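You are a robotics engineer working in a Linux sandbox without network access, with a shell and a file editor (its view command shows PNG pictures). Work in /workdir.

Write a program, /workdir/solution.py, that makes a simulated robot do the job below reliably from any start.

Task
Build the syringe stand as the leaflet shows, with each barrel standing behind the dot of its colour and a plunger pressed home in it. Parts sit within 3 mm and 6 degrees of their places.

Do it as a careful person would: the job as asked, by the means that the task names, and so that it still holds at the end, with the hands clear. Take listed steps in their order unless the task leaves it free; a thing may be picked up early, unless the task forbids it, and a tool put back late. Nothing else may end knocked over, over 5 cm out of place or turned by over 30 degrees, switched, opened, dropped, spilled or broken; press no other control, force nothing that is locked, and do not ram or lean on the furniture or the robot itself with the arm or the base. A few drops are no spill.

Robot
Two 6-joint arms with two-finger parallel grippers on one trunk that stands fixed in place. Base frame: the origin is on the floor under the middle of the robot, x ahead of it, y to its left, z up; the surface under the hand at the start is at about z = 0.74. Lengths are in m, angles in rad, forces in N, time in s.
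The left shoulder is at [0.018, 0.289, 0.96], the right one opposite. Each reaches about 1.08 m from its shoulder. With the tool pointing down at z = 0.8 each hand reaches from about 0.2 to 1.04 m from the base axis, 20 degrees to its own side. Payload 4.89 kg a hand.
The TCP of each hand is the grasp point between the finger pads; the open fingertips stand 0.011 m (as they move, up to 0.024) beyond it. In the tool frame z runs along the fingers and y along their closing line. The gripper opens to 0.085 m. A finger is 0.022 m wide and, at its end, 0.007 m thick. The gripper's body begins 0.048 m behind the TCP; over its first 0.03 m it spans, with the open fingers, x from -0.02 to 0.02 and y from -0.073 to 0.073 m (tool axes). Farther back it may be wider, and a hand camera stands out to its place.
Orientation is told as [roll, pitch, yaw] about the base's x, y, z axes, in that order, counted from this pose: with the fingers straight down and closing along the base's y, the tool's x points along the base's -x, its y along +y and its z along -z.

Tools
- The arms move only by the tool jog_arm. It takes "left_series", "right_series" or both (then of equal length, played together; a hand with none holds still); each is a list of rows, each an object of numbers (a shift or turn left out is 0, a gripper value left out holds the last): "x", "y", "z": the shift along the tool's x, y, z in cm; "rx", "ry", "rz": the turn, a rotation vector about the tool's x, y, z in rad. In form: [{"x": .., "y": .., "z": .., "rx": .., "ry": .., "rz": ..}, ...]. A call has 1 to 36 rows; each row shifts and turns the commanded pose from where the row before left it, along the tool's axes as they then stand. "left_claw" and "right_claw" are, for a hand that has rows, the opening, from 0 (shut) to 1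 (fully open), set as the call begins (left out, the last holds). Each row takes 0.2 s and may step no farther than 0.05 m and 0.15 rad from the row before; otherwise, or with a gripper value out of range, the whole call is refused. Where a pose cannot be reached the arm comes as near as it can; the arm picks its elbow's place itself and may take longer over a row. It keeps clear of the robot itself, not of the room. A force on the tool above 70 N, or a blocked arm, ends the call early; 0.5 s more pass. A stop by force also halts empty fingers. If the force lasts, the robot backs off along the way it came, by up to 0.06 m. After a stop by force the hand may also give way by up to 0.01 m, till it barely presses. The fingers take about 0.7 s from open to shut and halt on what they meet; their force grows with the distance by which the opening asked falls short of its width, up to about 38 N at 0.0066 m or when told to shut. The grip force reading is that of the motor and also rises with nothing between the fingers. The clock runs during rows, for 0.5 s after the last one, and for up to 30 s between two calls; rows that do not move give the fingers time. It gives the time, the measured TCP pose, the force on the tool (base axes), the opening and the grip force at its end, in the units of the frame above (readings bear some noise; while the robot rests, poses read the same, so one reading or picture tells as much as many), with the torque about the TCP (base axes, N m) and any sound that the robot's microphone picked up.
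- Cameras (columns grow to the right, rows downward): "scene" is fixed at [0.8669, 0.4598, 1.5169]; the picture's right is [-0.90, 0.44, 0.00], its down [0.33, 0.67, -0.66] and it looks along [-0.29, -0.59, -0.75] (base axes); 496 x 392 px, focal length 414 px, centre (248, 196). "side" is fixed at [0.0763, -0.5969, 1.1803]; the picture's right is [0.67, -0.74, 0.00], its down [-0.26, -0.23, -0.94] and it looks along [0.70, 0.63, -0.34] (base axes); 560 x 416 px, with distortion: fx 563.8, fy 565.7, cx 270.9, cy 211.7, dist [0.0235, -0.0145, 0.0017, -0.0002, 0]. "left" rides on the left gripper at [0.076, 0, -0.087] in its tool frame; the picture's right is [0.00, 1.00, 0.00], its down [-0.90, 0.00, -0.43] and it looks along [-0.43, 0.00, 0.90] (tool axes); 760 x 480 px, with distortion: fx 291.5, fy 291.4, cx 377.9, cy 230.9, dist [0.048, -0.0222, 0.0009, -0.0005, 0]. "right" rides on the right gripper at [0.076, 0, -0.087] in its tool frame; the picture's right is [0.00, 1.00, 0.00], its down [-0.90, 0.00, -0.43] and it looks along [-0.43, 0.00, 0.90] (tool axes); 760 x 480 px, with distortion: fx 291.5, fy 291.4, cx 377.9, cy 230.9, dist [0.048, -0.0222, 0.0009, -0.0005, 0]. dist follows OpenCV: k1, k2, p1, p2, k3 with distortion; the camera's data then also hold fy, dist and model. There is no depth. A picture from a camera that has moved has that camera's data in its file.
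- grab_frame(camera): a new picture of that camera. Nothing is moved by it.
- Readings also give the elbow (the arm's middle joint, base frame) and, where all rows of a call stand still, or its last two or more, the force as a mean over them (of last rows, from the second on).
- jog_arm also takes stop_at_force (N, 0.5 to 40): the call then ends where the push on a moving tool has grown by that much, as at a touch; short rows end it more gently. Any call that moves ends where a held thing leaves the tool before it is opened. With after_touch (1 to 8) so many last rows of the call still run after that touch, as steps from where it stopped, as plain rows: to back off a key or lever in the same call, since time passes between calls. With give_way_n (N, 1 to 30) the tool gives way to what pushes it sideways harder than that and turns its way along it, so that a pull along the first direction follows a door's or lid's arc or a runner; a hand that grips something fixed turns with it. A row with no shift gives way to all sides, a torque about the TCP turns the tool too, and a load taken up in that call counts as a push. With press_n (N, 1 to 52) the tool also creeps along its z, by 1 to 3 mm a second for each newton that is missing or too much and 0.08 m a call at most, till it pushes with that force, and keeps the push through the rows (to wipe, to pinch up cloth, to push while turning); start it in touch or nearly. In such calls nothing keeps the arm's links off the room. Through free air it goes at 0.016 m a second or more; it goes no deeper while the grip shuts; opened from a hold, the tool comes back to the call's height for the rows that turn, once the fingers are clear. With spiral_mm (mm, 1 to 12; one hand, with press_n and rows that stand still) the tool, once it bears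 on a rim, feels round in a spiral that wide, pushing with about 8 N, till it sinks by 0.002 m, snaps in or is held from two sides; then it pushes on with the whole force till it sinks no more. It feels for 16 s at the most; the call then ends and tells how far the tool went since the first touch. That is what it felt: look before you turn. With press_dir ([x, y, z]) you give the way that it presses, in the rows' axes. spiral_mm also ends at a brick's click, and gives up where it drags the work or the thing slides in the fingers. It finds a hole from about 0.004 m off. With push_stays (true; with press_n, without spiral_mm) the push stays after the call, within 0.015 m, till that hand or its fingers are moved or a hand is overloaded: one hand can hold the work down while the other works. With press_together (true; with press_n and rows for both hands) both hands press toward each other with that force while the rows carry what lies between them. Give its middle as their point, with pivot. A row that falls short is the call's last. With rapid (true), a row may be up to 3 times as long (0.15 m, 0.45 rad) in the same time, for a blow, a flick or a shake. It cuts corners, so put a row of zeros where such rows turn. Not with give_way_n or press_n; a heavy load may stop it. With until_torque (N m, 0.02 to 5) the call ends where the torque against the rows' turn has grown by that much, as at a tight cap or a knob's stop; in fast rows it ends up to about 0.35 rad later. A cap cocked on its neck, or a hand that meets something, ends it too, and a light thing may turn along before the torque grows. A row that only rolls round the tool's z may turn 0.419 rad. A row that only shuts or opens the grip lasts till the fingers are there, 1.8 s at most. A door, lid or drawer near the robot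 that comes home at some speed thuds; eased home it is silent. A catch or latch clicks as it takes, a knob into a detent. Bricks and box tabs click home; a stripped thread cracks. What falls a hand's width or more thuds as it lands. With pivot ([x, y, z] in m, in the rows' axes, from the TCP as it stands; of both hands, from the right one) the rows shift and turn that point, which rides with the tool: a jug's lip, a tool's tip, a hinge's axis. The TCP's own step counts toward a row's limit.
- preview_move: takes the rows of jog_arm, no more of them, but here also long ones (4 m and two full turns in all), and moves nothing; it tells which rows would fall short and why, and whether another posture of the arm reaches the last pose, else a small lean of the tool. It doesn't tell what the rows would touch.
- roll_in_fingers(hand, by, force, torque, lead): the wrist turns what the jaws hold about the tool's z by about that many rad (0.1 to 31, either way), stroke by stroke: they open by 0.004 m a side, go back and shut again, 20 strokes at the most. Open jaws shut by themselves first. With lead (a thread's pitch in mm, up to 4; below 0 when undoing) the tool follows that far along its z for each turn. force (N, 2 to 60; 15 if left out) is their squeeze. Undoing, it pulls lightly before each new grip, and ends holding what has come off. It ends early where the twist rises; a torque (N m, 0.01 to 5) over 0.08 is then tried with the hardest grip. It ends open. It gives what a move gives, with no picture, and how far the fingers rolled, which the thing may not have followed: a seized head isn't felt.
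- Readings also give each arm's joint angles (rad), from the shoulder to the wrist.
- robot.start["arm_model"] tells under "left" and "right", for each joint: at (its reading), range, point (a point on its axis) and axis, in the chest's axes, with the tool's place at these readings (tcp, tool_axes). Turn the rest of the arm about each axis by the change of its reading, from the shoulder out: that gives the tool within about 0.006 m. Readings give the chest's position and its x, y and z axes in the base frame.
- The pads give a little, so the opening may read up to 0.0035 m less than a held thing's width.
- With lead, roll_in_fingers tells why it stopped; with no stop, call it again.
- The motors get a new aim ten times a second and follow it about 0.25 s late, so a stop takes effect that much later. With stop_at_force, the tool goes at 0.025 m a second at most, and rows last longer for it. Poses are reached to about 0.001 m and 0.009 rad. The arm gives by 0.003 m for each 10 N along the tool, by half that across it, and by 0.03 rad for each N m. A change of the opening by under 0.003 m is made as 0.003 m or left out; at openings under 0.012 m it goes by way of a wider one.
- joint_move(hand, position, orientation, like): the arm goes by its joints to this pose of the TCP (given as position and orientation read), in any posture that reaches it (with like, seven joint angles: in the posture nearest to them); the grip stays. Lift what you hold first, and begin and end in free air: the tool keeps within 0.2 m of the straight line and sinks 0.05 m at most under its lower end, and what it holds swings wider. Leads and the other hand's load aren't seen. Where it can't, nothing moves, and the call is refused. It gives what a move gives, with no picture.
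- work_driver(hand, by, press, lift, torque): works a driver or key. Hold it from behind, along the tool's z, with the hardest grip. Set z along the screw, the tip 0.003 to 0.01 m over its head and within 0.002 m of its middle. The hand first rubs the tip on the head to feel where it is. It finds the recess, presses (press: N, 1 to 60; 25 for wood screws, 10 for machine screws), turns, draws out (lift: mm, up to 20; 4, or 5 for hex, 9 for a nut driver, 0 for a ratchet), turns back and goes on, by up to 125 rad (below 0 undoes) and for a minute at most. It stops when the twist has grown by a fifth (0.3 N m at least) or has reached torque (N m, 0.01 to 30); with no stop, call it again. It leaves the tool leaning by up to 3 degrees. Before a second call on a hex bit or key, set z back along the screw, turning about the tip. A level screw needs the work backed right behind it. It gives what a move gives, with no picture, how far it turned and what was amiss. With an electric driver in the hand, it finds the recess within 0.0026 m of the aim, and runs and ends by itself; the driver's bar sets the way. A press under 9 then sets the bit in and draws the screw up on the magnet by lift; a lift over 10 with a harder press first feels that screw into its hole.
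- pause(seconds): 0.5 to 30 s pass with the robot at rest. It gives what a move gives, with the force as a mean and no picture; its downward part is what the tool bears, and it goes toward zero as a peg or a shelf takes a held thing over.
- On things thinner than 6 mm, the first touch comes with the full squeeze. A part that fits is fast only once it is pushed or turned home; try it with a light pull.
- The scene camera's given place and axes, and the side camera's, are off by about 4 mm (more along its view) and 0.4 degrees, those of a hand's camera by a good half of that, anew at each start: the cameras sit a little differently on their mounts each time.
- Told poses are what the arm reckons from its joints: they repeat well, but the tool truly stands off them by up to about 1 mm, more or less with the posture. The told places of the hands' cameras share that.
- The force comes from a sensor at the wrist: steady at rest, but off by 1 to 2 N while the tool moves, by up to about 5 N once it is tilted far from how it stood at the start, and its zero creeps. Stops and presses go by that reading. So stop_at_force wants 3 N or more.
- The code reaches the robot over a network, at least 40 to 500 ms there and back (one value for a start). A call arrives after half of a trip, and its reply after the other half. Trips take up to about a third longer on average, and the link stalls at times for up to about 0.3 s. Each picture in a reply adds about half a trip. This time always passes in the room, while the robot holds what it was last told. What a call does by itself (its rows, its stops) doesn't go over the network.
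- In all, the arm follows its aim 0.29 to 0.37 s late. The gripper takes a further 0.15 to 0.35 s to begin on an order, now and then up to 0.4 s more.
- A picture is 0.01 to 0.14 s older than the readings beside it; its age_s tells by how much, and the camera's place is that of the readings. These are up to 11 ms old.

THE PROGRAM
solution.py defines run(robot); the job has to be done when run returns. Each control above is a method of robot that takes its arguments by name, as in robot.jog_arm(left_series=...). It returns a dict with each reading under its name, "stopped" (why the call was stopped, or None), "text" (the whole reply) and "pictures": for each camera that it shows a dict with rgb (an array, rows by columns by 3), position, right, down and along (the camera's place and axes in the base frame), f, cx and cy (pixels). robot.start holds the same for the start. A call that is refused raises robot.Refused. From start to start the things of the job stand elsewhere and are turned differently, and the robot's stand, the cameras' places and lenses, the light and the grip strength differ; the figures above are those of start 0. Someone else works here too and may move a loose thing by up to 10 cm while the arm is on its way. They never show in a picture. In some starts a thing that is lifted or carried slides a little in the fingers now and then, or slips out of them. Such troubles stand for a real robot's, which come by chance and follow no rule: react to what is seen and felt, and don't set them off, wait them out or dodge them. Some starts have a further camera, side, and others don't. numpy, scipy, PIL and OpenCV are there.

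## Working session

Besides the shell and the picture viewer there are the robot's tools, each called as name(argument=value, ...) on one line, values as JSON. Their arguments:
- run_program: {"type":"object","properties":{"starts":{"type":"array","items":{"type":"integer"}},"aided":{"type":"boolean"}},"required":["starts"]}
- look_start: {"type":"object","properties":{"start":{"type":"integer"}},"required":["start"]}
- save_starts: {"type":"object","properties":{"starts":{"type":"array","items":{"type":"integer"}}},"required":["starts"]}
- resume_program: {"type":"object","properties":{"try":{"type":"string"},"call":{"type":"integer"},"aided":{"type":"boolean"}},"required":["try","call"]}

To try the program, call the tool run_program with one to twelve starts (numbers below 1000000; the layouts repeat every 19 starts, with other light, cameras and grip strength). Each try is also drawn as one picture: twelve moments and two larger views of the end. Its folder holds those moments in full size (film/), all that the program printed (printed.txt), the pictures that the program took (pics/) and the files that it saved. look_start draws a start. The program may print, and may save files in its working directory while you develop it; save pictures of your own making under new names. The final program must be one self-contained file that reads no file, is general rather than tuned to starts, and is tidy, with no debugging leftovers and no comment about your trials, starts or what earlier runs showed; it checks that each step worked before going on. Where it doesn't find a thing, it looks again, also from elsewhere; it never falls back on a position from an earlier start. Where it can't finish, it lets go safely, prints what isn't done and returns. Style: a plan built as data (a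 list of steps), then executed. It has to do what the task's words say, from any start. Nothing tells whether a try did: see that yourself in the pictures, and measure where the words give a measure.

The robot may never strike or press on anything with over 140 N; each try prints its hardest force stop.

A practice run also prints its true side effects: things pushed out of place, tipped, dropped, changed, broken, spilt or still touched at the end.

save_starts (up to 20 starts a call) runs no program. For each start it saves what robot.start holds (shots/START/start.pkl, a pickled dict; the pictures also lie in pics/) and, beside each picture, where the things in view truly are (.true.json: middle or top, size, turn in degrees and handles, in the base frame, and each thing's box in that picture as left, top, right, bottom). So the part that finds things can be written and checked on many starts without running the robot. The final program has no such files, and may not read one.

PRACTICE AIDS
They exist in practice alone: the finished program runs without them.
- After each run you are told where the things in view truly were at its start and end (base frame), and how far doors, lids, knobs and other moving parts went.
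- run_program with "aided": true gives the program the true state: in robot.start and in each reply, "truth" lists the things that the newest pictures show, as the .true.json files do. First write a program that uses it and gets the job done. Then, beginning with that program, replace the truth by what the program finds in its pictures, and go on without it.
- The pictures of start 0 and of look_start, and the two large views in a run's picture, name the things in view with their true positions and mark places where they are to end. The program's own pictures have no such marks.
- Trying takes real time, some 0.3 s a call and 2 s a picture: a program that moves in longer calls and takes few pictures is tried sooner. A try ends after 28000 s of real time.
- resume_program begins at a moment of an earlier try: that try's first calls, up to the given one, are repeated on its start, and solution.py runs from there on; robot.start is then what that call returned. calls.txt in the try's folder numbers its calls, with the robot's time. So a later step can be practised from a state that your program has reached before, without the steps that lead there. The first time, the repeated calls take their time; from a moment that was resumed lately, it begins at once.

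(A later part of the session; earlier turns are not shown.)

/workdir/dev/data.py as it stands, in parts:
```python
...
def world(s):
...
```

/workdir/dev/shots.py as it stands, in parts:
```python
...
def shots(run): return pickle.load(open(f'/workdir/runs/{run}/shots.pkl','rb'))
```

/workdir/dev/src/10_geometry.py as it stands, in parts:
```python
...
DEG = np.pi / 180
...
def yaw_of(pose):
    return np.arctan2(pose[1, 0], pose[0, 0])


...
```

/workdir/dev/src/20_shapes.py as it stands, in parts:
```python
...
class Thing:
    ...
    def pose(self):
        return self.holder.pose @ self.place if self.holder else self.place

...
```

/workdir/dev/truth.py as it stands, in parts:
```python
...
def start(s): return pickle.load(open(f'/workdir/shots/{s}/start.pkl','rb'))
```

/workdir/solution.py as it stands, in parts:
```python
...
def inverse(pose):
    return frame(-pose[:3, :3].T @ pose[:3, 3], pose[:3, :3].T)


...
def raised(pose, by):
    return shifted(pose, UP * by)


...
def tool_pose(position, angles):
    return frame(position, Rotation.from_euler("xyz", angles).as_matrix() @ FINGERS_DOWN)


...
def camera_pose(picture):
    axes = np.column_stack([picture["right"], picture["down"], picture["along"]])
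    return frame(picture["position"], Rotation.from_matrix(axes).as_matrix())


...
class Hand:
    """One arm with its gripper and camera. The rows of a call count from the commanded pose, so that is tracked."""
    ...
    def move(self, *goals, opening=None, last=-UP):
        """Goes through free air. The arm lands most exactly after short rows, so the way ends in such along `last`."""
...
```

```bash
cd /workdir; cat dev/aided_job.py; cat dev/data.py dev/load.py dev/t_search.py
```

```text
import pickle
PARK = {s: tool_pose((0.38, y, 1.06), (0, 0, 0)) for s, y in (("left", 0.36), ("right", -0.36))}
NAMES={'base':'syringe stand base','block':'drying block','rail':'stand rail','post':'stand post','barrel':'syringe barrel','plunger':'syringe plunger','rest':'rail rest'}
class Job:
    def __init__(self, robot):
        self.robot = robot; readings = dict(robot.start); self.readings=readings
        self.hands = [Hand(robot, side, readings) for side in ("left", "right")]
        self.things = []; self.shots=[]; self.step=''; self.seen={}
    def of(self,k): return [t for t in self.things if t.kind==k]
    def look(self,hand,tag):
        rep=self.robot.grab_frame(camera=hand.side); pic=rep['pictures'][hand.side]
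        hand.pose=camera_pose(pic)@inverse(hand.mount); self.truth=rep['truth']
        self.shots.append(dict(tag=tag,step=self.step,side=hand.side,pic=pic,tool=hand.pose,opening=hand.opening,truth=rep['truth'],time=self.readings['time'],
            things=[(t.kind,t.colour,t.pose,self.things.index(t.holder) if isinstance(t.holder,Thing) else ('hand' if t.holder else None)) for t in self.things]))
        for t in self.things:
            if t.kind in NAMES and self.things:
                c=carry(t.pose,(0,0,{'base':.018,'block':.018,'rest':.006}.get(t.kind,LENGTH.get(t.kind,0)/2)))
                m=[u for u in rep['truth'] if u['name']==NAMES[t.kind]]
                if not m: continue
                u=min(m,key=lambda u:np.linalg.norm(u['centre']-c)); d=np.array(u['centre'])-c
                if t.holder is None and t.kind in('base','block','rail','rest') and np.linalg.norm(d)<.15:
                    if np.hypot(*d[:2])>.0012: print('  MOVED',tag,t.name,np.round(d*1000),round(wrap(u['yaw']*DEG-yaw_of(t.pose))/DEG)); t.place=level(*u['centre'][:2],t.pose[2,3],u['yaw']*DEG)
                elif t.holder is hand and (np.linalg.norm(d)>.0015 or u['tilt']>1):
                    print('  SLID',tag,t.name,np.round(d*1000,1),'tool',np.round(d@hand.pose[:3,:3]*1000,1),u['tilt'],hand.opening)
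                    if np.linalg.norm(d)>.02 or hand.opening<.005: raise Setback('dropped')
                    if np.linalg.norm(d)>.0015: t.put(shifted(t.pose,d),hand)
    def room(self,hand,*without):
        other=self.hands[hand is self.hands[0]]
        return Room([t for t in self.things if t not in without and t is not hand.load], other.rods())
    def clear_pose(self,hand,pose,lift=0):
        low=lowest(pose,hand_solids(0.02)+hand.load_solids)
        return raised(pose,max(0,CLEAR_HEIGHT+lift-low))
    def travel(self,hand,goal,opening=None,last=-UP):
        hand.move(self.clear_pose(hand,hand.aim),self.clear_pose(hand,goal),goal,opening=opening,last=last)
    def standoff(self,hand,tool,point):
        pose=self.clear_pose(hand,tool,0.007); _,pitch,heading=tool_angles(tool)
        ahead=np.array([np.cos(heading),np.sin(heading),0]); eye=(pose@hand.mount)[:3,3]
        back=(eye[2]-point[2])*np.tan(-pitch+7*DEG)-(point-eye)@ahead
        return shifted(pose,-ahead*np.clip(back,0,.1))
    def survey(self):
        T=list(self.robot.start['truth'])
        for hand in self.hands:
            hand.move(tool_pose((0.56,0.22*np.sign(hand.arm.shoulder[1]),1.08),(0,-12*DEG,0)))
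        for hand in self.hands: self.look(hand,'survey'); T+=self.truth
        T=list({(t['name'],tuple(t['centre'])):t for t in T}.values())
        g=lambda n:[t for t in T if t['name']==n]
        b=g('syringe stand base')[-1]; self.base=Thing('base',level(*b['centre'][:2],TABLE,b['yaw']*DEG))
        b=g('stand rail')[-1]; rail=Thing('rail',level(*b['centre'][:2],TABLE+.012,b['yaw']*DEG)); th=[self.base,rail,Thing('rest',raised(rail.pose,-.012))]
        for p in g('drying block')[:2]:
            blk=Thing('block',level(*p['centre'][:2],TABLE,p['yaw']*DEG)); th.append(blk)
            cols=iter(('blue','yellow') if p['centre'][1]>0 else ('red','green'))
            for k,x,y,z,t in BLOCK_SLOTS: th.append(Thing(k,level(x,y,z,t),blk,next(cols) if k=='barrel' else ''))
        for b in g('syringe leaflet'): th.append(Thing('leaflet',level(*b['centre'][:2],TABLE,b['yaw']*DEG)@frame((0,-.0965,0))))
        self.things=th
        for hand in self.hands[::-1]:
            self.use(hand)
            pt=carry(self.base.pose,(0,0,SLAB)); sg=np.sign(hand.arm.shoulder[1])
            for tilt,heading in ((10,-10),(0,-70),(0,60),(40,-25),(25,20)):
                pose=tool_pose(pt,(0,-tilt*DEG,sg*heading*DEG)); pose=self.standoff(hand,pose,pt)
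                while hand.arm.posture(pose)[0]<.03: pose=shifted(pose,(-.01,sg*.004,0))
                self.travel(hand,pose); self.look(hand,'calib')
    def use(self,hand):
        other=self.hands[hand is self.hands[0]]
        if apart(other.aim,PARK[other.side])>.02: self.travel(other,PARK[other.side])
    def build(self,part,L):
        kind=part.kind; self.step=part.name
        for attempt in range(3):
            room=Room([t for t in self.things if t is not part])
            cost,hand,grip=choose_grip(self.hands,dict(left=room,right=room),part,self.base.pose@L)
            self.use(hand); p0=part.pose; wide=GRIP_WIDTH[kind]+JAW_PLAY[kind]
            self.travel(hand,self.standoff(hand,part.pose@grip,np.r_[part.pose[:2,3],TABLE+SLAB]),opening=wide); self.look(hand,'standoff')
            if apart(p0,part.pose)>.005: continue
            tool=part.pose@grip
            self.travel(hand,backed(tool,APPROACH),last=tool[:3,2]); self.look(hand,'pre')
            if apart(p0,part.pose)<.005: break
        tool=part.pose@grip
        t=hand.feel(backed(tool,APPROACH-.005),tool,force=5)
        hand.jaws(0); self.look(hand,'grip')
        print(self.readings['time'],part.name,hand.side,'cost %.1f'%cost,np.round(tool_angles(tool)/DEG),'touch' if t else '','op',hand.opening,self.readings[hand.side+'_force'])
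        part.put(part.pose,hand); part.place[:3,3]-=np.array([0,1,0])*part.place[1,3] if kind!='rail' else 0; hand.load=part; grip=inverse(part.place)
        hand.move(raised(hand.aim,DRAW_OUT[kind]+.01),last=UP); self.look(hand,'lifted')
        for attempt in range(3):
            seat=self.base.pose@L; b0=self.base.pose
            _,turn=placing_risk(hand.arm,self.room(hand),kind,seat,grip); L2=L@level(0,0,0,turn)
            self.travel(hand,self.standoff(hand,self.base.pose@L2@grip,np.r_[seat[:2,3],TABLE+SLAB])); self.look(hand,'carry')
            if apart(b0,self.base.pose)>.005: continue
            grip=inverse(part.place)
            self.travel(hand,raised(self.base.pose@L2@grip,ENTRY[kind]+HOVER)); self.look(hand,'hover'); grip=inverse(part.place)
            if apart(b0,self.base.pose)<.005: break
        seat=self.base.pose@L2; err=seat[:3,3]-part.pose[:3,3]
        rel=release_height(kind,grip); top=shifted(hand.aim,(err[0],err[1],-.003))
        if kind in('post','rail'):
            t=hand.feel(top,shifted(hand.aim,err-UP*.005),force=4); print('    touch',np.round((part.pose[:3,3]-seat[:3,3])*1000,1))
            t=hand.feel(raised(hand.aim,-.03),force=20 if kind=='post' else 10,step=.0012)
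        else: t=hand.feel(top,shifted(hand.aim,err+UP*rel),force=5)
        print('    placed',np.round(tool_angles(hand.pose)/DEG),'touch',t,'rel %.1f'%(rel*1e3),np.round((part.pose[:3,3]-seat[:3,3])*1000,1),self.readings[hand.side+'_force'],[l for l in self.readings['text'].split('\n') if 'sound' in l or 'hear' in l],hand.opening)
        self.look(hand,'in')
        hand.jaws(GRIP_WIDTH[kind]+JAW_PLAY[kind]*.7); hand.load=None; part.holder,part.place=self.base,L2
        hand.move(backed(hand.aim,APPROACH),last=-hand.aim[:3,2]); self.look(hand,'released')
        u=min([u for u in self.truth if u['name']==NAMES[kind]],key=lambda u:np.linalg.norm(u['centre']-carry(seat,(0,0,LENGTH[kind]/2))))
        print('    now',np.round((u['centre']-carry(seat,(0,0,LENGTH[kind]/2)))*1000),'yaw',round(wrap(u['yaw']*DEG-yaw_of(self.base.pose),np.pi)/DEG),'tilt',u['tilt'])
        if kind=='plunger':
            heading=tool_angles(hand.aim)[2]; tilt=30*DEG
            tool=aimed(carry(seat,(0,0,LENGTH[kind])),tilt,heading,0); tool=shifted(tool,-tool[:3,:3]@(.010,0,.0235))
            self.travel(hand,raised(tool,.012),opening=0); hand.jaws(0); self.look(hand,'press')
            t=hand.feel(raised(tool,.004),force=4); t=hand.feel(raised(tool,-.03),force=20,step=.0015)
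            print('    pressed',t,np.round((hand.pose[:3,3]-tool[:3,3])*1000,1),self.readings[hand.side+'_force'],[l for l in self.readings['text'].split('\n') if 'sound' in l or 'hear' in l])
            hand.move(raised(hand.aim,.03),last=UP)
class Spy:
    def __init__(s,r): s.r=r; s.start=r.start
    def __getattr__(s,k):
        f=getattr(s.r,k)
        def g(**kw):
            rep=f(**kw)
            for l in rep['text'].split('\n'):
                if not l.startswith(('left','right','chest','time','stopped in row')) and k!='grab_frame': print('      TEXT',rep.get('time'),l[:160])
            ex=[k for k in rep if not k.startswith(('left','right','chest','pictures','text','truth','time','stopped'))]
            if ex: print('      KEYS',{k:rep[k] for k in ex})
            return rep
        return g
def run(robot):
    robot=Spy(robot); job=Job(robot)
    try:
        job.survey(); base=job.base; of=job.of; steps=[]
        for p in of('post'): steps.append((p,min((level(u,HOLE_ROW,SEATED['post']) for u in POST_HOLES),key=lambda L:apart(base.pose@L,p.pose))))
        steps.append((of('rail')[0],level(0,HOLE_ROW,SEATED['rail'])))
        B=of('barrel')
        for p in B[0::2]+B[1::2]: steps.append((p,level(BARREL_HOLES[COLOURS.index(p.colour)],HOLE_ROW,SEATED['barrel'])))
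        P=sorted(of('plunger'),key=lambda t:(t.holder.pose[1,3],t.place[1,3])); U=sorted(BARREL_HOLES,key=lambda u:carry(base.pose,(u,0,0))[1])
        for p,u in zip(P,[U[1],U[0],U[2],U[3]]): steps.append((p,level(u,HOLE_ROW,SEATED['plunger'])))
        for p,L in steps:
            try: job.build(p,L)
            except Setback as e:
                if 'dropped' not in str(e): raise
                h=[h for h in job.hands if h.load][0]; h.load=None; p.holder=None; p.place=level(0,0,0); robot.pause(seconds=3)
                job.travel(h,tool_pose((0.56,0.22*np.sign(h.arm.shoulder[1]),1.08),(0,-12*DEG,0))); job.look(h,'dropped'); print('DROPPED',[(t['name'],t['centre'],t['yaw'],t['tilt']) for t in job.truth if t['tilt']>3])
                if p.kind in('post','rail'): break
        for h in job.hands: job.travel(h,PARK[h.side])
    except Setback as e:
        print('SETBACK',job.step,e); print(job.readings['text'])
        robot.pause(seconds=2)
        for h in job.hands: job.look(h,'setback')
        print([t for t in robot.grab_frame(camera='scene')['truth'] if t['tilt']>3])
    finally:
        pickle.dump(job.shots,open('shots.pkl','wb'))
import sys,pickle,numpy as np,cv2; sys.path.insert(0,'/workdir/dev')
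from load import load; from truth import truth,start; from shots import shots
import os
S=load(os.environ.get('UPTO','59')); globals().update({k:v for k,v in S.__dict__.items() if not k.startswith('__')})
class FakeHand:
    def __init__(s,st,side):
        s.side=side; s.pose=tool_pose(st[side+'_position'],st[side+'_orientation']); s.mount=inverse(s.pose)@camera_pose(st['pictures'][side]); s.mount_error=np.eye(4); s.opening=.0853; s.load=None
def world(s):
    T=truth(s%19); th=[]
    g=lambda n:[t for t in T if t['name']==n]
    b=g('syringe stand base')[0]; base=Thing('base',level(*b['centre'][:2],TABLE,b['yaw']*DEG))
    b=g('stand rail')[0]; rail=Thing('rail',level(*b['centre'][:2],TABLE+.012,b['yaw']*DEG)); th=[base,rail,Thing('rest',raised(rail.pose,-.012))]
    for p in g('stand post'):
        yaw=p['yaw']*DEG; blk=Thing('block',level(*p['centre'][:2],TABLE,yaw)@frame((0,.052,0))); th.append(blk)
        cols=iter(('blue','yellow') if p['centre'][1]>0 else ('red','green'))
        for k,x,y,z,t in BLOCK_SLOTS: th.append(Thing(k,level(x,y,z,t),blk,next(cols) if k=='barrel' else ''))
    for b in g('syringe leaflet'): th.append(Thing('leaflet',level(*b['centre'][:2],TABLE,b['yaw']*DEG)@frame((0,-.0965,0))))
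    return th
def start_views(s):
    st=start(s); H=[FakeHand(st,side) for side in('left','right')]; V=[View(st['pictures'][h.side],h,gripper_solids(h.pose,.0853)) for h in H]
    for v in V: v.hand.table_tone=table_tone(v)
    return V
def run_views(run):
    s=int(run.split('start')[1]); st=start(s if s<39 else s%19); H={side:FakeHand(st,side) for side in('left','right')}; out=[]
    for sh in shots(run):
        h=H[sh['side']]; h.opening=sh['opening']; v=View(sh['pic'],h,sh.get('solids') or gripper_solids(sh['tool'],sh['opening'])); v.shot=sh; out.append(v)
        if not hasattr(h,'table_tone'): h.table_tone=table_tone(v)
    return out,H
def shot_things(v):
    th=[Thing(k,p,None,c) for k,c,p,h in v.shot['things']]
    for t,(k,c,p,h) in zip(th,v.shot['things']):
        if h=='hand': v.hand.pose=v.shot['tool']; t.put(p,v.hand)
    for t,(k,c,p,h) in zip(th,v.shot['things']):
        if h is not None and h!='hand': t.put(p,th[h])
    return th
def solids_of(things): return [s for t in things for s in placed_solids(t.kind,t.pose)]
def draw(v,group,scene,z=2,crop=True):
    im=cv2.resize(v.rgb.clip(0,255).astype(np.uint8),None,fx=z,fy=z,interpolation=cv2.INTER_CUBIC)
    off=np.arange(-2,2.1,.5); p,sl,ch,co=edge_samples(v,group,scene,off); f,c=nearest_edges(ch,co,off); px=v.project(p)
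    for (x,y),ff,cc in zip(px,f,c):
        cv2.circle(im,(int(((x+.5)*z-.5)*16),int(((y+.5)*z-.5)*16)),12,(0,255,0) if abs(ff)<1 and cc>CLEAR_EDGE/2 else (255,255,0) if cc<=CLEAR_EDGE/2 else (255,0,0),-1,cv2.LINE_AA,4)
    if crop and len(px):
        a=(px.min(0)-12).clip(0).astype(int)*z; b=(px.max(0)+12).astype(int)*z; im=im[a[1]:b[1],a[0]:b[0]]
    return im
def sheet(ims,name='a',W=1600):
    rows=[[]]
    for im in ims:
        if sum(i.shape[1] for i in rows[-1])+im.shape[1]>W and rows[-1]: rows.append([])
        rows[-1].append(im[:,:W])
    out=[]
    for r in rows:
        h=max(i.shape[0] for i in r); x=np.hstack([np.pad(i,((0,h-i.shape[0]),(0,0),(0,0))) for i in r]); out.append(np.pad(x,((0,0),(0,W-x.shape[1]),(0,0))))
    cv2.imwrite(f'/workdir/view/{name}.png',np.vstack(out)[...,::-1])
def LEVEL(mm,deg,z=.001): return np.array([mm/1e3,mm/1e3,z,0,0,deg*DEG])
def calibrated(run):
    V,H=run_views(run)
    for side in H:
        vs=[v for v in V if v.shot['tag']=='calib' and v.hand.side==side]; th=shot_things(vs[0]); b=th[0]; p0=b.pose
        q=fit(vs,[b],th,b.pose,LEVEL(3,1,.0007),calibrate=True); H[side].report=(q,np.round((b.pose-p0)[:3,3]*1e3,1),round((yaw_of(b.pose)-yaw_of(p0))/DEG,2))
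    return V,H
def twist(P): return np.r_[P[:3,3]*1e3,Rotation.from_matrix(P[:3,:3]).as_rotvec()/DEG]
import glob,sys,types
def source(upto='99'):
    return ''.join(open(f).read() for f in sorted(glob.glob('/workdir/dev/src/*.py')) if f.split('/')[-1][:2]<=upto)
def load(upto='99'):
    m=types.ModuleType('sol'); sys.modules['sol']=m
    open('/tmp/sol_src.py','w').write(source(upto))
    exec(compile(source(upto),'/tmp/sol_src.py','exec'),m.__dict__); return m
from data import *
import time
def err(p,t,period=np.pi): return '%4.1f %4.1f'%(apart(p,t.pose)*1e3,wrap(yaw_of(p)-yaw_of(t.pose),period)/DEG)
def test(V,th,tag):
    t0=time.time(); out=tag; known=[]
    for kind,n in(('base',1),('block',2),('rail',1),('leaflet',1)):
        t=Thing(kind,np.eye(4)); F=likely_faces(V,t,[],n+1); T=[u for u in th if u.kind==kind]
        out+=' | '+kind[:2]
        for f in F[:n]:
            if not T: continue
            u=min(T,key=lambda u:apart(u.pose,f)); p=min(poses_under(kind,f),key=lambda p:abs(wrap(yaw_of(p)-yaw_of(u.pose))))
            out+=' '+err(p,u)
    print(out,'%.1fs'%(time.time()-t0))
for s in range(4):
    V,H=run_views(f'011_start{s}'); test(V[:2],world(s),f'run{s}')
for s in range(4,39,2): test(start_views(s),world(s),'%4d'%s)
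```

View /workdir/start0/pics/000_scene.png

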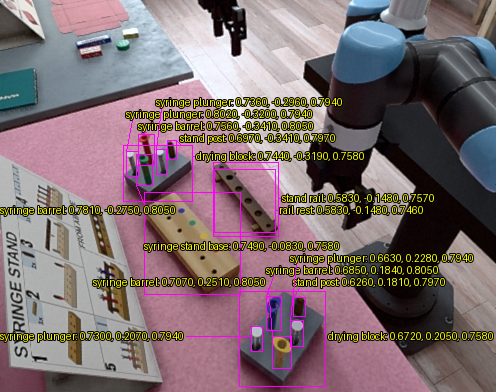

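View /workdir/start0/pics/000_left.png

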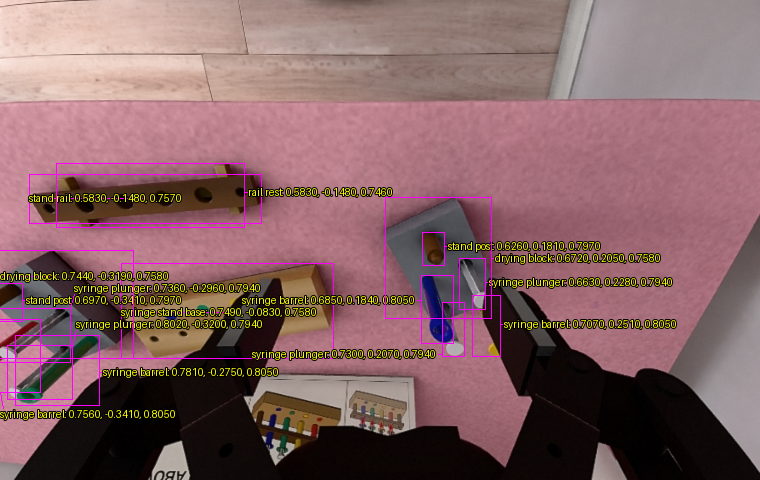

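```bash
cd /workdir/dev; cat > t_lay.py <<'E'
from data import *
for s in range(19):
    th=world(s); o='%2d'%s
    for t in th:
        if t.kind in('base','block','rail','leaflet'): o+=' | %s %.2f %5.2f %4d'%(t.kind[:2],*t.pose[:2,3],yaw_of(t.pose)/DEG)
    print(o)
st=start(0); print([ (k,np.round(start(k)['left_position'],2),np.round(start(k)['right_position'],2)) for k in (1,2,3,20,21)])
E
python t_lay.py; cat truth.py shots.py
```

```text
 0 | ba 0.75 -0.08  -78 | ra 0.58 -0.15  -85 | bl 0.67  0.20  -63 | bl 0.74 -0.32  -66
 1 | ba 0.82  0.07  -73 | ra 0.62  0.05 -105 | bl 0.73  0.33  -96 | bl 0.79 -0.16  -76 | le 0.92  0.13  -89
 2 | ba 0.83  0.06  -75 | ra 0.63  0.06  -82 | bl 0.68  0.29  -79 | bl 0.77 -0.20 -116
 3 | ba 0.81  0.09  -94 | ra 0.66  0.09 -114 | bl 0.64  0.33 -103 | bl 0.76 -0.13  -62
 4 | ba 0.84  0.01  -69 | ra 0.68  0.01  -96 | bl 0.81  0.27  -91 | bl 0.86 -0.26  -76
 5 | ba 0.70  0.08  -86 | ra 0.59  0.05  -96 | bl 0.67  0.32  -78 | bl 0.74 -0.17 -103
 6 | ba 0.67 -0.07   90 | ra 0.51 -0.06  -84 | bl 0.64  0.16 -103 | bl 0.65 -0.33  -71 | le 0.84 -0.02 -111
 7 | ba 0.75  0.03  -75 | ra 0.58  0.05 -119 | bl 0.68  0.28  -65 | bl 0.72 -0.21 -112
 8 | ba 0.66  0.07  -81 | ra 0.53  0.06  -83 | bl 0.67  0.29  -98 | bl 0.60 -0.22  -66
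 9 | ba 0.89 -0.10   88 | ra 0.74 -0.05  -69 | bl 0.79  0.15  -78 | bl 0.77 -0.33  -56
10 | ba 0.77 -0.03  -89 | ra 0.65  0.05  -88 | bl 0.82  0.22  -81 | bl 0.72 -0.28  -92
11 | ba 0.87 -0.04  -89 | ra 0.67 -0.00  -75 | bl 0.83  0.19 -106 | bl 0.79 -0.28 -112
12 | ba 0.92  0.02  -84 | ra 0.77 -0.04  -62 | bl 0.87  0.27  -97 | bl 0.87 -0.25  -92
13 | ba 0.91  0.07  -64 | ra 0.72  0.05  -98 | bl 0.85  0.30 -119 | bl 0.87 -0.16  -91
14 | ba 0.79  0.10  -93 | ra 0.64  0.09 -113 | bl 0.69  0.36  -94 | bl 0.76 -0.12  -91 | le 0.92  0.20  -96
15 | ba 0.68  0.04  -88 | ra 0.51  0.06  -77 | bl 0.61  0.30  -66 | bl 0.63 -0.17  -82 | le 0.84  0.14 -100
16 | ba 0.73 -0.03  105 | ra 0.56 -0.04 -102 | bl 0.68  0.18  -82 | bl 0.62 -0.29  -98 | le 0.91 -0.14  -76
17 | ba 0.74 -0.13   68 | ra 0.56 -0.12 -101 | bl 0.73  0.13  -50 | bl 0.72 -0.36 -104 | le 0.87 -0.08  -90
18 | ba 0.74 -0.05  114 | ra 0.57 -0.08  -76 | bl 0.67  0.22 -111 | bl 0.70 -0.33  -94 | le 0.92 -0.10  -79
[(1, array([0.71, 0.3 , 1.03]), array([ 0.59, -0.16,  1.02])), (2, array([0.56, 0.28, 1.09]), array([ 0.56, -0.21,  1.03])), (3, array([0.6 , 0.28, 1.1 ]), array([ 0.59, -0.13,  1.04])), (20, array([0.64, 0.28, 1.05]), array([ 0.59, -0.2 ,  0.99])), (21, array([0.72, 0.37, 1.  ]), array([ 0.63, -0.27,  1.09]))]
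import json,glob,pickle,numpy as np
def truth(s):
    th={}
    for f in glob.glob(f'/workdir/shots/{s}/pics/*.true.json'):
        for t in json.load(open(f))['things']: th[(t['name'],tuple(t['centre']))]=t
    return list(th.values())
def start(s): return pickle.load(open(f'/workdir/shots/{s}/start.pkl','rb'))
import pickle,numpy as np,sys
sys.path.insert(0,'/workdir/dev')
def shots(run): return pickle.load(open(f'/workdir/runs/{run}/shots.pkl','rb'))
```

```bash
cd /workdir; cat > dev/x3.py <<'E'

import pickle
def run(robot):
    readings=dict(robot.start); hands=[Hand(robot,s,readings) for s in('left','right')]; shots=[]
    for (x,y,z),tilt,heading in (((0.46,0.24,1.13),22,-8),((0.62,0.2,1.13),20,-25)):
        for hand,sg in zip(hands,(1,-1)):
            goal=tool_pose((x,y*sg,z),(0,-tilt*DEG,sg*heading*DEG))
            hand.move(raised(hand.aim,max(0,1.08-hand.aim[2,3])),goal)
        for hand in hands:
            rep=robot.grab_frame(camera=hand.side); pic=rep['pictures'][hand.side]
            hand.pose=camera_pose(pic)@inverse(hand.mount)
            shots.append(dict(tag='survey',step='',side=hand.side,pic=pic,tool=hand.pose,opening=hand.opening,truth=rep['truth'],things=[]))
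    pickle.dump(shots,open('shots.pkl','wb'))
E
cat dev/src/*.py dev/x3.py > solution.py
```

```text
(no output)
```

run_program(starts=[4,5,6,7,8,9,10,11,12,13], aided=true)

```text
start 4: the program ran to its end; ended at 13 s after 8 calls; force stops 0; side effects: none; picture: runs/014_start4/film.png
truly, at the start (base frame, m): syringe stand base middle [0.836, 0.006, 0.758], turned -69.0 degrees; stand post middle [0.761, 0.269, 0.797], turned -91.0 degrees; stand post middle [0.813, -0.277, 0.797], turned -76.0 degrees; stand rail middle [0.677, 0.007, 0.757], turned -96.0 degrees; syringe barrel middle [0.871, -0.288, 0.805], turned 14.0 degrees; syringe barrel middle [0.866, 0.292, 0.805], turned -91.0 degrees; syringe barrel middle [0.907, -0.227, 0.805], turned -76.0 degrees; syringe barrel middle [0.815, 0.243, 0.805], turned -1.0 degrees; syringe plunger middle [0.92, -0.276, 0.794], turned -76.0 degrees; syringe plunger middle [0.865, 0.242, 0.794], turned -91.0 degrees; syringe plunger middle [0.859, -0.24, 0.794], turned -76.0 degrees; syringe plunger middle [0.816, 0.293, 0.794], turned -91.0 degrees; drying block middle [0.863, -0.264, 0.758], turned -76.0 degrees; rail rest middle [0.677, 0.007, 0.746], turned -96.0 degrees
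truly, at the end (base frame, m): syringe stand base middle [0.836, 0.006, 0.758], turned -69.0 degrees; stand post middle [0.761, 0.269, 0.797], turned -91.0 degrees; stand post middle [0.813, -0.277, 0.797], turned -76.0 degrees; stand rail middle [0.677, 0.007, 0.757], turned -96.0 degrees; syringe barrel middle [0.871, -0.288, 0.805], turned 14.0 degrees; syringe barrel middle [0.866, 0.292, 0.805], turned -91.0 degrees; syringe barrel middle [0.907, -0.227, 0.805], turned -76.0 degrees; syringe barrel middle [0.815, 0.243, 0.805], turned -1.0 degrees; syringe plunger middle [0.92, -0.276, 0.794], turned -76.0 degrees; syringe plunger middle [0.865, 0.242, 0.794], turned -91.0 degrees; syringe plunger middle [0.859, -0.24, 0.794], turned -76.0 degrees; syringe plunger middle [0.816, 0.293, 0.794], turned -91.0 degrees; drying block middle [0.813, 0.268, 0.758], turned -91.0 degrees; rail rest middle [0.677, 0.007, 0.746], turned -96.0 degrees; drying block middle [0.863, -0.264, 0.758], turned -76.0 degrees

start 5: the program ran to its end; ended at 13 s after 8 calls; force stops 0; side effects: none; picture: runs/014_start5/film.png
truly, at the start (base frame, m): syringe stand base middle [0.705, 0.078, 0.758], turned -86.0 degrees; stand post middle [0.624, 0.308, 0.797], turned -78.0 degrees; stand post middle [0.694, -0.155, 0.797], turned -103.0 degrees; stand rail middle [0.593, 0.05, 0.757], turned -96.0 degrees; syringe barrel middle [0.741, -0.191, 0.805], turned -13.0 degrees; syringe barrel middle [0.72, 0.355, 0.805], turned -78.0 degrees; syringe barrel middle [0.801, -0.154, 0.805], turned -103.0 degrees; syringe barrel middle [0.682, 0.296, 0.805], turned 12.0 degrees; syringe plunger middle [0.79, -0.202, 0.794], turned -103.0 degrees; syringe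 plunger middle [0.731, 0.306, 0.794], turned -78.0 degrees; syringe plunger middle [0.753, -0.142, 0.794], turned -103.0 degrees; syringe plunger middle [0.671, 0.344, 0.794], turned -78.0 degrees; drying block middle [0.674, 0.32, 0.758], turned -78.0 degrees; rail rest middle [0.593, 0.05, 0.746], turned -96.0 degrees
truly, at the end (base frame, m): syringe stand base middle [0.705, 0.078, 0.758], turned -86.0 degrees; stand post middle [0.624, 0.308, 0.797], turned -78.0 degrees; stand post middle [0.694, -0.155, 0.797], turned -103.0 degrees; stand rail middle [0.593, 0.05, 0.757], turned -96.0 degrees; syringe barrel middle [0.741, -0.191, 0.805], turned -13.0 degrees; syringe barrel middle [0.72, 0.355, 0.805], turned -78.0 degrees; syringe barrel middle [0.801, -0.154, 0.805], turned -103.0 degrees; syringe barrel middle [0.682, 0.296, 0.805], turned 12.0 degrees; syringe plunger middle [0.79, -0.202, 0.794], turned -103.0 degrees; syringe plunger middle [0.731, 0.306, 0.794], turned -78.0 degrees; syringe plunger middle [0.753, -0.142, 0.794], turned -103.0 degrees; syringe plunger middle [0.671, 0.344, 0.794], turned -78.0 degrees; drying block middle [0.674, 0.32, 0.758], turned -78.0 degrees; drying block middle [0.745, -0.166, 0.758], turned -103.0 degrees; rail rest middle [0.593, 0.05, 0.746], turned -96.0 degrees; syringe leaflet middle [0.907, 0.204, 0.873], turned -85.0 degrees

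start 6: the program ran to its end; ended at 11 s after 8 calls; force stops 0; side effects: none; picture: runs/014_start6/film.png
truly, at the start (base frame, m): syringe stand base middle [0.668, -0.072, 0.758], turned 90.0 degrees; stand post middle [0.588, 0.169, 0.797], turned -103.0 degrees; stand post middle [0.6, -0.351, 0.797], turned -71.0 degrees; stand rail middle [0.509, -0.057, 0.757], turned -84.0 degrees; syringe barrel middle [0.659, -0.356, 0.805], turned 19.0 degrees; syringe barrel middle [0.695, 0.171, 0.805], turned -103.0 degrees; syringe barrel middle [0.689, -0.293, 0.805], turned -71.0 degrees; syringe barrel middle [0.635, 0.133, 0.805], turned -13.0 degrees; syringe plunger middle [0.706, -0.34, 0.794], turned -71.0 degrees; syringe plunger middle [0.684, 0.122, 0.794], turned -103.0 degrees; syringe plunger middle [0.642, -0.309, 0.794], turned -71.0 degrees; syringe plunger middle [0.646, 0.182, 0.794], turned -103.0 degrees; drying block middle [0.639, 0.158, 0.758], turned -103.0 degrees; drying block middle [0.649, -0.333, 0.758], turned -71.0 degrees; rail rest middle [0.509, -0.057, 0.746], turned -84.0 degrees; syringe leaflet middle [0.934, -0.057, 0.873], turned -111.0 degrees
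truly, at the end (base frame, m): syringe stand base middle [0.668, -0.072, 0.758], turned 90.0 degrees; stand post middle [0.588, 0.169, 0.797], turned -103.0 degrees; stand post middle [0.6, -0.351, 0.797], turned -71.0 degrees; stand rail middle [0.509, -0.057, 0.757], turned -84.0 degrees; syringe barrel middle [0.659, -0.356, 0.805], turned 19.0 degrees; syringe barrel middle [0.695, 0.171, 0.805], turned -103.0 degrees; syringe barrel middle [0.689, -0.293, 0.805], turned -71.0 degrees; syringe barrel middle [0.635, 0.133, 0.805], turned -13.0 degrees; syringe plunger middle [0.706, -0.34, 0.794], turned -71.0 degrees; syringe plunger middle [0.684, 0.122, 0.794], turned -103.0 degrees; syringe plunger middle [0.642, -0.309, 0.794], turned -71.0 degrees; syringe plunger middle [0.646, 0.182, 0.794], turned -103.0 degrees; drying block middle [0.639, 0.158, 0.758], turned -103.0 degrees; drying block middle [0.649, -0.333, 0.758], turned -71.0 degrees; rail rest middle [0.509, -0.057, 0.746], turned -84.0 degrees

start 7: the program ran to its end; ended at 12 s after 8 calls; force stops 0; side effects: none; picture: runs/014_start7/film.png
truly, at the start (base frame, m): syringe stand base middle [0.752, 0.032, 0.758], turned -75.0 degrees; stand post middle [0.633, 0.26, 0.797], turned -65.0 degrees; stand post middle [0.668, -0.187, 0.797], turned -112.0 degrees; stand rail middle [0.579, 0.046, 0.757], turned -120.0 degrees; syringe barrel middle [0.709, -0.23, 0.805], turned -22.0 degrees; syringe barrel middle [0.718, 0.326, 0.805], turned -65.0 degrees; syringe barrel middle [0.774, -0.202, 0.805], turned -112.0 degrees; syringe barrel middle [0.693, 0.259, 0.805], turned 25.0 degrees; syringe plunger middle [0.755, -0.248, 0.794], turned -112.0 degrees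; syringe plunger middle [0.738, 0.28, 0.794], turned -65.0 degrees; syringe plunger middle [0.727, -0.184, 0.794], turned -112.0 degrees; syringe plunger middle [0.672, 0.305, 0.794], turned -65.0 degrees; drying block middle [0.681, 0.281, 0.758], turned -65.0 degrees; drying block middle [0.716, -0.206, 0.758], turned -112.0 degrees; rail rest middle [0.579, 0.046, 0.746], turned -120.0 degrees
truly, at the end (base frame, m): syringe stand base middle [0.752, 0.032, 0.758], turned -75.0 degrees; stand post middle [0.633, 0.26, 0.797], turned -65.0 degrees; stand post middle [0.668, -0.187, 0.797], turned -112.0 degrees; stand rail middle [0.579, 0.046, 0.757], turned -120.0 degrees; syringe barrel middle [0.709, -0.23, 0.805], turned -22.0 degrees; syringe barrel middle [0.718, 0.326, 0.805], turned -65.0 degrees; syringe barrel middle [0.774, -0.202, 0.805], turned -112.0 degrees; syringe barrel middle [0.693, 0.259, 0.805], turned 25.0 degrees; syringe plunger middle [0.755, -0.248, 0.794], turned -112.0 degrees; syringe plunger middle [0.738, 0.28, 0.794], turned -65.0 degrees; syringe plunger middle [0.727, -0.184, 0.794], turned -112.0 degrees; syringe plunger middle [0.672, 0.305, 0.794], turned -65.0 degrees; drying block middle [0.716, -0.206, 0.758], turned -112.0 degrees; drying block middle [0.681, 0.281, 0.758], turned -65.0 degrees; rail rest middle [0.579, 0.046, 0.746], turned -120.0 degrees

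start 8: the program ran to its end; ended at 14 s after 8 calls; force stops 0; side effects: none; picture: runs/014_start8/film.png
truly, at the start (base frame, m): syringe stand base middle [0.658, 0.07, 0.758], turned -81.0 degrees; stand post middle [0.621, 0.293, 0.797], turned -98.0 degrees; stand post middle [0.551, -0.238, 0.797], turned -66.0 degrees; stand rail middle [0.53, 0.061, 0.757], turned -83.0 degrees; syringe barrel middle [0.611, -0.239, 0.805], turned 24.0 degrees; syringe barrel middle [0.728, 0.303, 0.805], turned -98.0 degrees; syringe barrel middle [0.636, -0.173, 0.805], turned -66.0 degrees; syringe barrel middle [0.671, 0.26, 0.805], turned -8.0 degrees; syringe plunger middle [0.656, -0.218, 0.794], turned -66.0 degrees; syringe plunger middle [0.721, 0.253, 0.794], turned -98.0 degrees; syringe plunger middle [0.59, -0.193, 0.794], turned -66.0 degrees; syringe plunger middle [0.678, 0.31, 0.794], turned -98.0 degrees; drying block middle [0.673, 0.285, 0.758], turned -98.0 degrees; drying block middle [0.599, -0.217, 0.758], turned -66.0 degrees; rail rest middle [0.53, 0.061, 0.746], turned -83.0 degrees; kitchen roll middle [1.01, 0.57, 0.855], turned -90.0 degrees
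truly, at the end (base frame, m): syringe stand base middle [0.658, 0.07, 0.758], turned -81.0 degrees; stand post middle [0.621, 0.293, 0.797], turned -98.0 degrees; stand post middle [0.551, -0.238, 0.797], turned -66.0 degrees; stand rail middle [0.53, 0.061, 0.757], turned -83.0 degrees; syringe barrel middle [0.611, -0.239, 0.805], turned 24.0 degrees; syringe barrel middle [0.728, 0.303, 0.805], turned -98.0 degrees; syringe barrel middle [0.636, -0.173, 0.805], turned -66.0 degrees; syringe barrel middle [0.671, 0.26, 0.805], turned -8.0 degrees; syringe plunger middle [0.656, -0.218, 0.794], turned -66.0 degrees; syringe plunger middle [0.721, 0.253, 0.794], turned -98.0 degrees; syringe plunger middle [0.59, -0.193, 0.794], turned -66.0 degrees; syringe plunger middle [0.678, 0.31, 0.794], turned -98.0 degrees; drying block middle [0.599, -0.217, 0.758], turned -66.0 degrees; drying block middle [0.673, 0.285, 0.758], turned -98.0 degrees; rail rest middle [0.53, 0.061, 0.746], turned -83.0 degrees

start 9: the program ran to its end; ended at 11 s after 8 calls; force stops 0; side effects: none; picture: runs/014_start9/film.png
truly, at the start (base frame, m): syringe stand base middle [0.89, -0.096, 0.758], turned 88.0 degrees; stand post middle [0.738, 0.142, 0.797], turned -78.0 degrees; stand post middle [0.731, -0.364, 0.797], turned -56.0 degrees; stand rail middle [0.742, -0.053, 0.757], turned -69.0 degrees; syringe barrel middle [0.79, -0.355, 0.805], turned 34.0 degrees; syringe barrel middle [0.835, 0.188, 0.805], turned -78.0 degrees; syringe barrel middle [0.804, -0.286, 0.805], turned -56.0 degrees; syringe barrel middle [0.796, 0.128, 0.805], turned 12.0 degrees; syringe plunger middle [0.831, -0.327, 0.794], turned -56.0 degrees; syringe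 plunger middle [0.845, 0.139, 0.794], turned -78.0 degrees; syringe plunger middle [0.762, -0.313, 0.794], turned -56.0 degrees; syringe plunger middle [0.786, 0.177, 0.794], turned -78.0 degrees; drying block middle [0.774, -0.335, 0.758], turned -56.0 degrees; drying block middle [0.789, 0.152, 0.758], turned -78.0 degrees; rail rest middle [0.742, -0.053, 0.746], turned -69.0 degrees
truly, at the end (base frame, m): syringe stand base middle [0.89, -0.096, 0.758], turned 88.0 degrees; stand post middle [0.738, 0.142, 0.797], turned -78.0 degrees; stand post middle [0.731, -0.364, 0.797], turned -56.0 degrees; stand rail middle [0.742, -0.053, 0.757], turned -69.0 degrees; syringe barrel middle [0.79, -0.355, 0.805], turned 34.0 degrees; syringe barrel middle [0.835, 0.188, 0.805], turned -78.0 degrees; syringe barrel middle [0.804, -0.286, 0.805], turned -56.0 degrees; syringe barrel middle [0.796, 0.128, 0.805], turned 12.0 degrees; syringe plunger middle [0.831, -0.327, 0.794], turned -56.0 degrees; syringe plunger middle [0.845, 0.139, 0.794], turned -78.0 degrees; syringe plunger middle [0.762, -0.313, 0.794], turned -56.0 degrees; syringe plunger middle [0.786, 0.177, 0.794], turned -78.0 degrees; drying block middle [0.789, 0.152, 0.758], turned -78.0 degrees; drying block middle [0.774, -0.335, 0.758], turned -56.0 degrees; rail rest middle [0.742, -0.053, 0.746], turned -69.0 degrees

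start 10: the program ran to its end; ended at 13 s after 8 calls; force stops 0; side effects: none; picture: runs/014_start10/film.png
truly, at the start (base frame, m): syringe stand base middle [0.771, -0.027, 0.758], turned -89.0 degrees; stand post middle [0.771, 0.216, 0.797], turned -81.0 degrees; stand post middle [0.671, -0.28, 0.797], turned -92.0 degrees; stand rail middle [0.645, 0.048, 0.757], turned -88.0 degrees; syringe barrel middle [0.724, -0.307, 0.805], turned -2.0 degrees; syringe barrel middle [0.869, 0.258, 0.805], turned -81.0 degrees; syringe barrel middle [0.776, -0.258, 0.805], turned -92.0 degrees; syringe barrel middle [0.828, 0.2, 0.805], turned 9.0 degrees; syringe plunger middle [0.774, -0.308, 0.794], turned -92.0 degrees; syringe plunger middle [0.877, 0.209, 0.794], turned -81.0 degrees; syringe plunger middle [0.726, -0.257, 0.794], turned -92.0 degrees; syringe plunger middle [0.82, 0.25, 0.794], turned -81.0 degrees; drying block middle [0.723, -0.282, 0.758], turned -92.0 degrees; drying block middle [0.822, 0.225, 0.758], turned -81.0 degrees; rail rest middle [0.645, 0.048, 0.746], turned -88.0 degrees
truly, at the end (base frame, m): syringe stand base middle [0.771, -0.027, 0.758], turned -89.0 degrees; stand post middle [0.771, 0.216, 0.797], turned -81.0 degrees; stand post middle [0.671, -0.28, 0.797], turned -92.0 degrees; stand rail middle [0.645, 0.048, 0.757], turned -88.0 degrees; syringe barrel middle [0.724, -0.307, 0.805], turned -2.0 degrees; syringe barrel middle [0.869, 0.258, 0.805], turned -81.0 degrees; syringe barrel middle [0.776, -0.258, 0.805], turned -92.0 degrees; syringe barrel middle [0.828, 0.2, 0.805], turned 9.0 degrees; syringe plunger middle [0.774, -0.308, 0.794], turned -92.0 degrees; syringe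 plunger middle [0.877, 0.209, 0.794], turned -81.0 degrees; syringe plunger middle [0.726, -0.257, 0.794], turned -92.0 degrees; syringe plunger middle [0.82, 0.25, 0.794], turned -81.0 degrees; drying block middle [0.723, -0.282, 0.758], turned -92.0 degrees; rail rest middle [0.645, 0.048, 0.746], turned -88.0 degrees; drying block middle [0.822, 0.225, 0.758], turned -81.0 degrees

start 11: the program ran to its end; ended at 11 s after 8 calls; force stops 0; side effects: none; picture: runs/014_start11/film.png
truly, at the start (base frame, m): syringe stand base middle [0.874, -0.035, 0.758], turned -89.0 degrees; stand post middle [0.784, 0.208, 0.797], turned -106.0 degrees; stand post middle [0.74, -0.257, 0.797], turned -112.0 degrees; stand rail middle [0.669, -0.004, 0.757], turned -75.0 degrees; syringe barrel middle [0.781, -0.3, 0.805], turned -22.0 degrees; syringe barrel middle [0.891, 0.205, 0.805], turned -106.0 degrees; syringe barrel middle [0.846, -0.273, 0.805], turned -112.0 degrees; syringe barrel middle [0.829, 0.17, 0.805], turned -16.0 degrees; syringe plunger middle [0.827, -0.319, 0.794], turned -112.0 degrees; syringe plunger middle [0.877, 0.156, 0.794], turned -106.0 degrees; syringe plunger middle [0.799, -0.254, 0.794], turned -112.0 degrees; syringe plunger middle [0.842, 0.218, 0.794], turned -106.0 degrees; drying block middle [0.788, -0.277, 0.758], turned -112.0 degrees; drying block middle [0.834, 0.194, 0.758], turned -106.0 degrees; rail rest middle [0.669, -0.004, 0.746], turned -75.0 degrees
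truly, at the end (base frame, m): syringe stand base middle [0.874, -0.035, 0.758], turned -89.0 degrees; stand post middle [0.784, 0.208, 0.797], turned -106.0 degrees; stand post middle [0.74, -0.257, 0.797], turned -112.0 degrees; stand rail middle [0.669, -0.004, 0.757], turned -75.0 degrees; syringe barrel middle [0.781, -0.3, 0.805], turned -22.0 degrees; syringe barrel middle [0.891, 0.205, 0.805], turned -106.0 degrees; syringe barrel middle [0.846, -0.273, 0.805], turned -112.0 degrees; syringe barrel middle [0.829, 0.17, 0.805], turned -16.0 degrees; syringe plunger middle [0.827, -0.319, 0.794], turned -112.0 degrees; syringe plunger middle [0.877, 0.156, 0.794], turned -106.0 degrees; syringe plunger middle [0.799, -0.254, 0.794], turned -112.0 degrees; syringe plunger middle [0.842, 0.218, 0.794], turned -106.0 degrees; drying block middle [0.788, -0.277, 0.758], turned -112.0 degrees; drying block middle [0.834, 0.194, 0.758], turned -106.0 degrees; rail rest middle [0.669, -0.004, 0.746], turned -75.0 degrees

start 12: the program ran to its end; ended at 12 s after 8 calls; force stops 0; side effects: none; picture: runs/014_start12/film.png
truly, at the start (base frame, m): syringe stand base middle [0.921, 0.019, 0.758], turned -84.0 degrees; stand post middle [0.822, 0.278, 0.797], turned -97.0 degrees; stand post middle [0.819, -0.25, 0.797], turned -92.0 degrees; stand rail middle [0.767, -0.037, 0.757], turned -62.0 degrees; syringe barrel middle [0.872, -0.276, 0.805], turned -2.0 degrees; syringe barrel middle [0.928, 0.29, 0.805], turned -97.0 degrees; syringe barrel middle [0.923, -0.228, 0.805], turned -92.0 degrees; syringe barrel middle [0.872, 0.246, 0.805], turned -7.0 degrees; syringe plunger middle [0.922, -0.278, 0.794], turned -92.0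 degrees; syringe plunger middle [0.922, 0.24, 0.794], turned -97.0 degrees; syringe plunger middle [0.873, -0.226, 0.794], turned -92.0 degrees; syringe plunger middle [0.879, 0.296, 0.794], turned -97.0 degrees; drying block middle [0.874, 0.271, 0.758], turned -97.0 degrees; drying block middle [0.871, -0.251, 0.758], turned -92.0 degrees; rail rest middle [0.767, -0.037, 0.746], turned -62.0 degrees
truly, at the end (base frame, m): syringe stand base middle [0.921, 0.019, 0.758], turned -84.0 degrees; stand post middle [0.822, 0.278, 0.797], turned -97.0 degrees; stand post middle [0.819, -0.25, 0.797], turned -92.0 degrees; stand rail middle [0.767, -0.037, 0.757], turned -62.0 degrees; syringe barrel middle [0.872, -0.276, 0.805], turned -2.0 degrees; syringe barrel middle [0.928, 0.29, 0.805], turned -97.0 degrees; syringe barrel middle [0.923, -0.228, 0.805], turned -92.0 degrees; syringe barrel middle [0.872, 0.246, 0.805], turned -7.0 degrees; syringe plunger middle [0.922, -0.278, 0.794], turned -92.0 degrees; syringe plunger middle [0.922, 0.24, 0.794], turned -97.0 degrees; syringe plunger middle [0.873, -0.226, 0.794], turned -92.0 degrees; syringe plunger middle [0.879, 0.296, 0.794], turned -97.0 degrees; rail rest middle [0.767, -0.037, 0.746], turned -62.0 degrees

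start 13: the program ran to its end; ended at 11 s after 8 calls; force stops 0; side effects: none; picture: runs/014_start13/film.png
truly, at the start (base frame, m): syringe stand base middle [0.906, 0.068, 0.758], turned -64.0 degrees; stand post middle [0.805, 0.33, 0.797], turned -119.0 degrees; stand post middle [0.818, -0.157, 0.797], turned -91.0 degrees; stand rail middle [0.716, 0.047, 0.757], turned -98.0 degrees; syringe barrel middle [0.871, -0.183, 0.805], turned -1.0 degrees; syringe barrel middle [0.908, 0.301, 0.805], turned -119.0 degrees; syringe barrel middle [0.922, -0.133, 0.805], turned -91.0 degrees; syringe barrel middle [0.84, 0.282, 0.805], turned -29.0 degrees; syringe plunger middle [0.921, -0.183, 0.794], turned -91.0 degrees; syringe plunger middle [0.884, 0.257, 0.794], turned -119.0 degrees; syringe plunger middle [0.872, -0.133, 0.794], turned -91.0 degrees; syringe plunger middle [0.865, 0.325, 0.794], turned -119.0 degrees; drying block middle [0.851, 0.304, 0.758], turned -119.0 degrees; rail rest middle [0.716, 0.047, 0.746], turned -98.0 degrees
truly, at the end (base frame, m): syringe stand base middle [0.906, 0.068, 0.758], turned -64.0 degrees; stand post middle [0.805, 0.33, 0.797], turned -119.0 degrees; stand post middle [0.818, -0.157, 0.797], turned -91.0 degrees; stand rail middle [0.716, 0.047, 0.757], turned -98.0 degrees; syringe barrel middle [0.871, -0.183, 0.805], turned -1.0 degrees; syringe barrel middle [0.908, 0.301, 0.805], turned -119.0 degrees; syringe barrel middle [0.922, -0.133, 0.805], turned -91.0 degrees; syringe barrel middle [0.84, 0.282, 0.805], turned -29.0 degrees; syringe plunger middle [0.921, -0.183, 0.794], turned -91.0 degrees; syringe plunger middle [0.884, 0.257, 0.794], turned -119.0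 degrees; syringe plunger middle [0.872, -0.133, 0.794], turned -91.0 degrees; syringe plunger middle [0.865, 0.325, 0.794], turned -119.0 degrees; rail rest middle [0.716, 0.047, 0.746], turned -98.0 degrees
```

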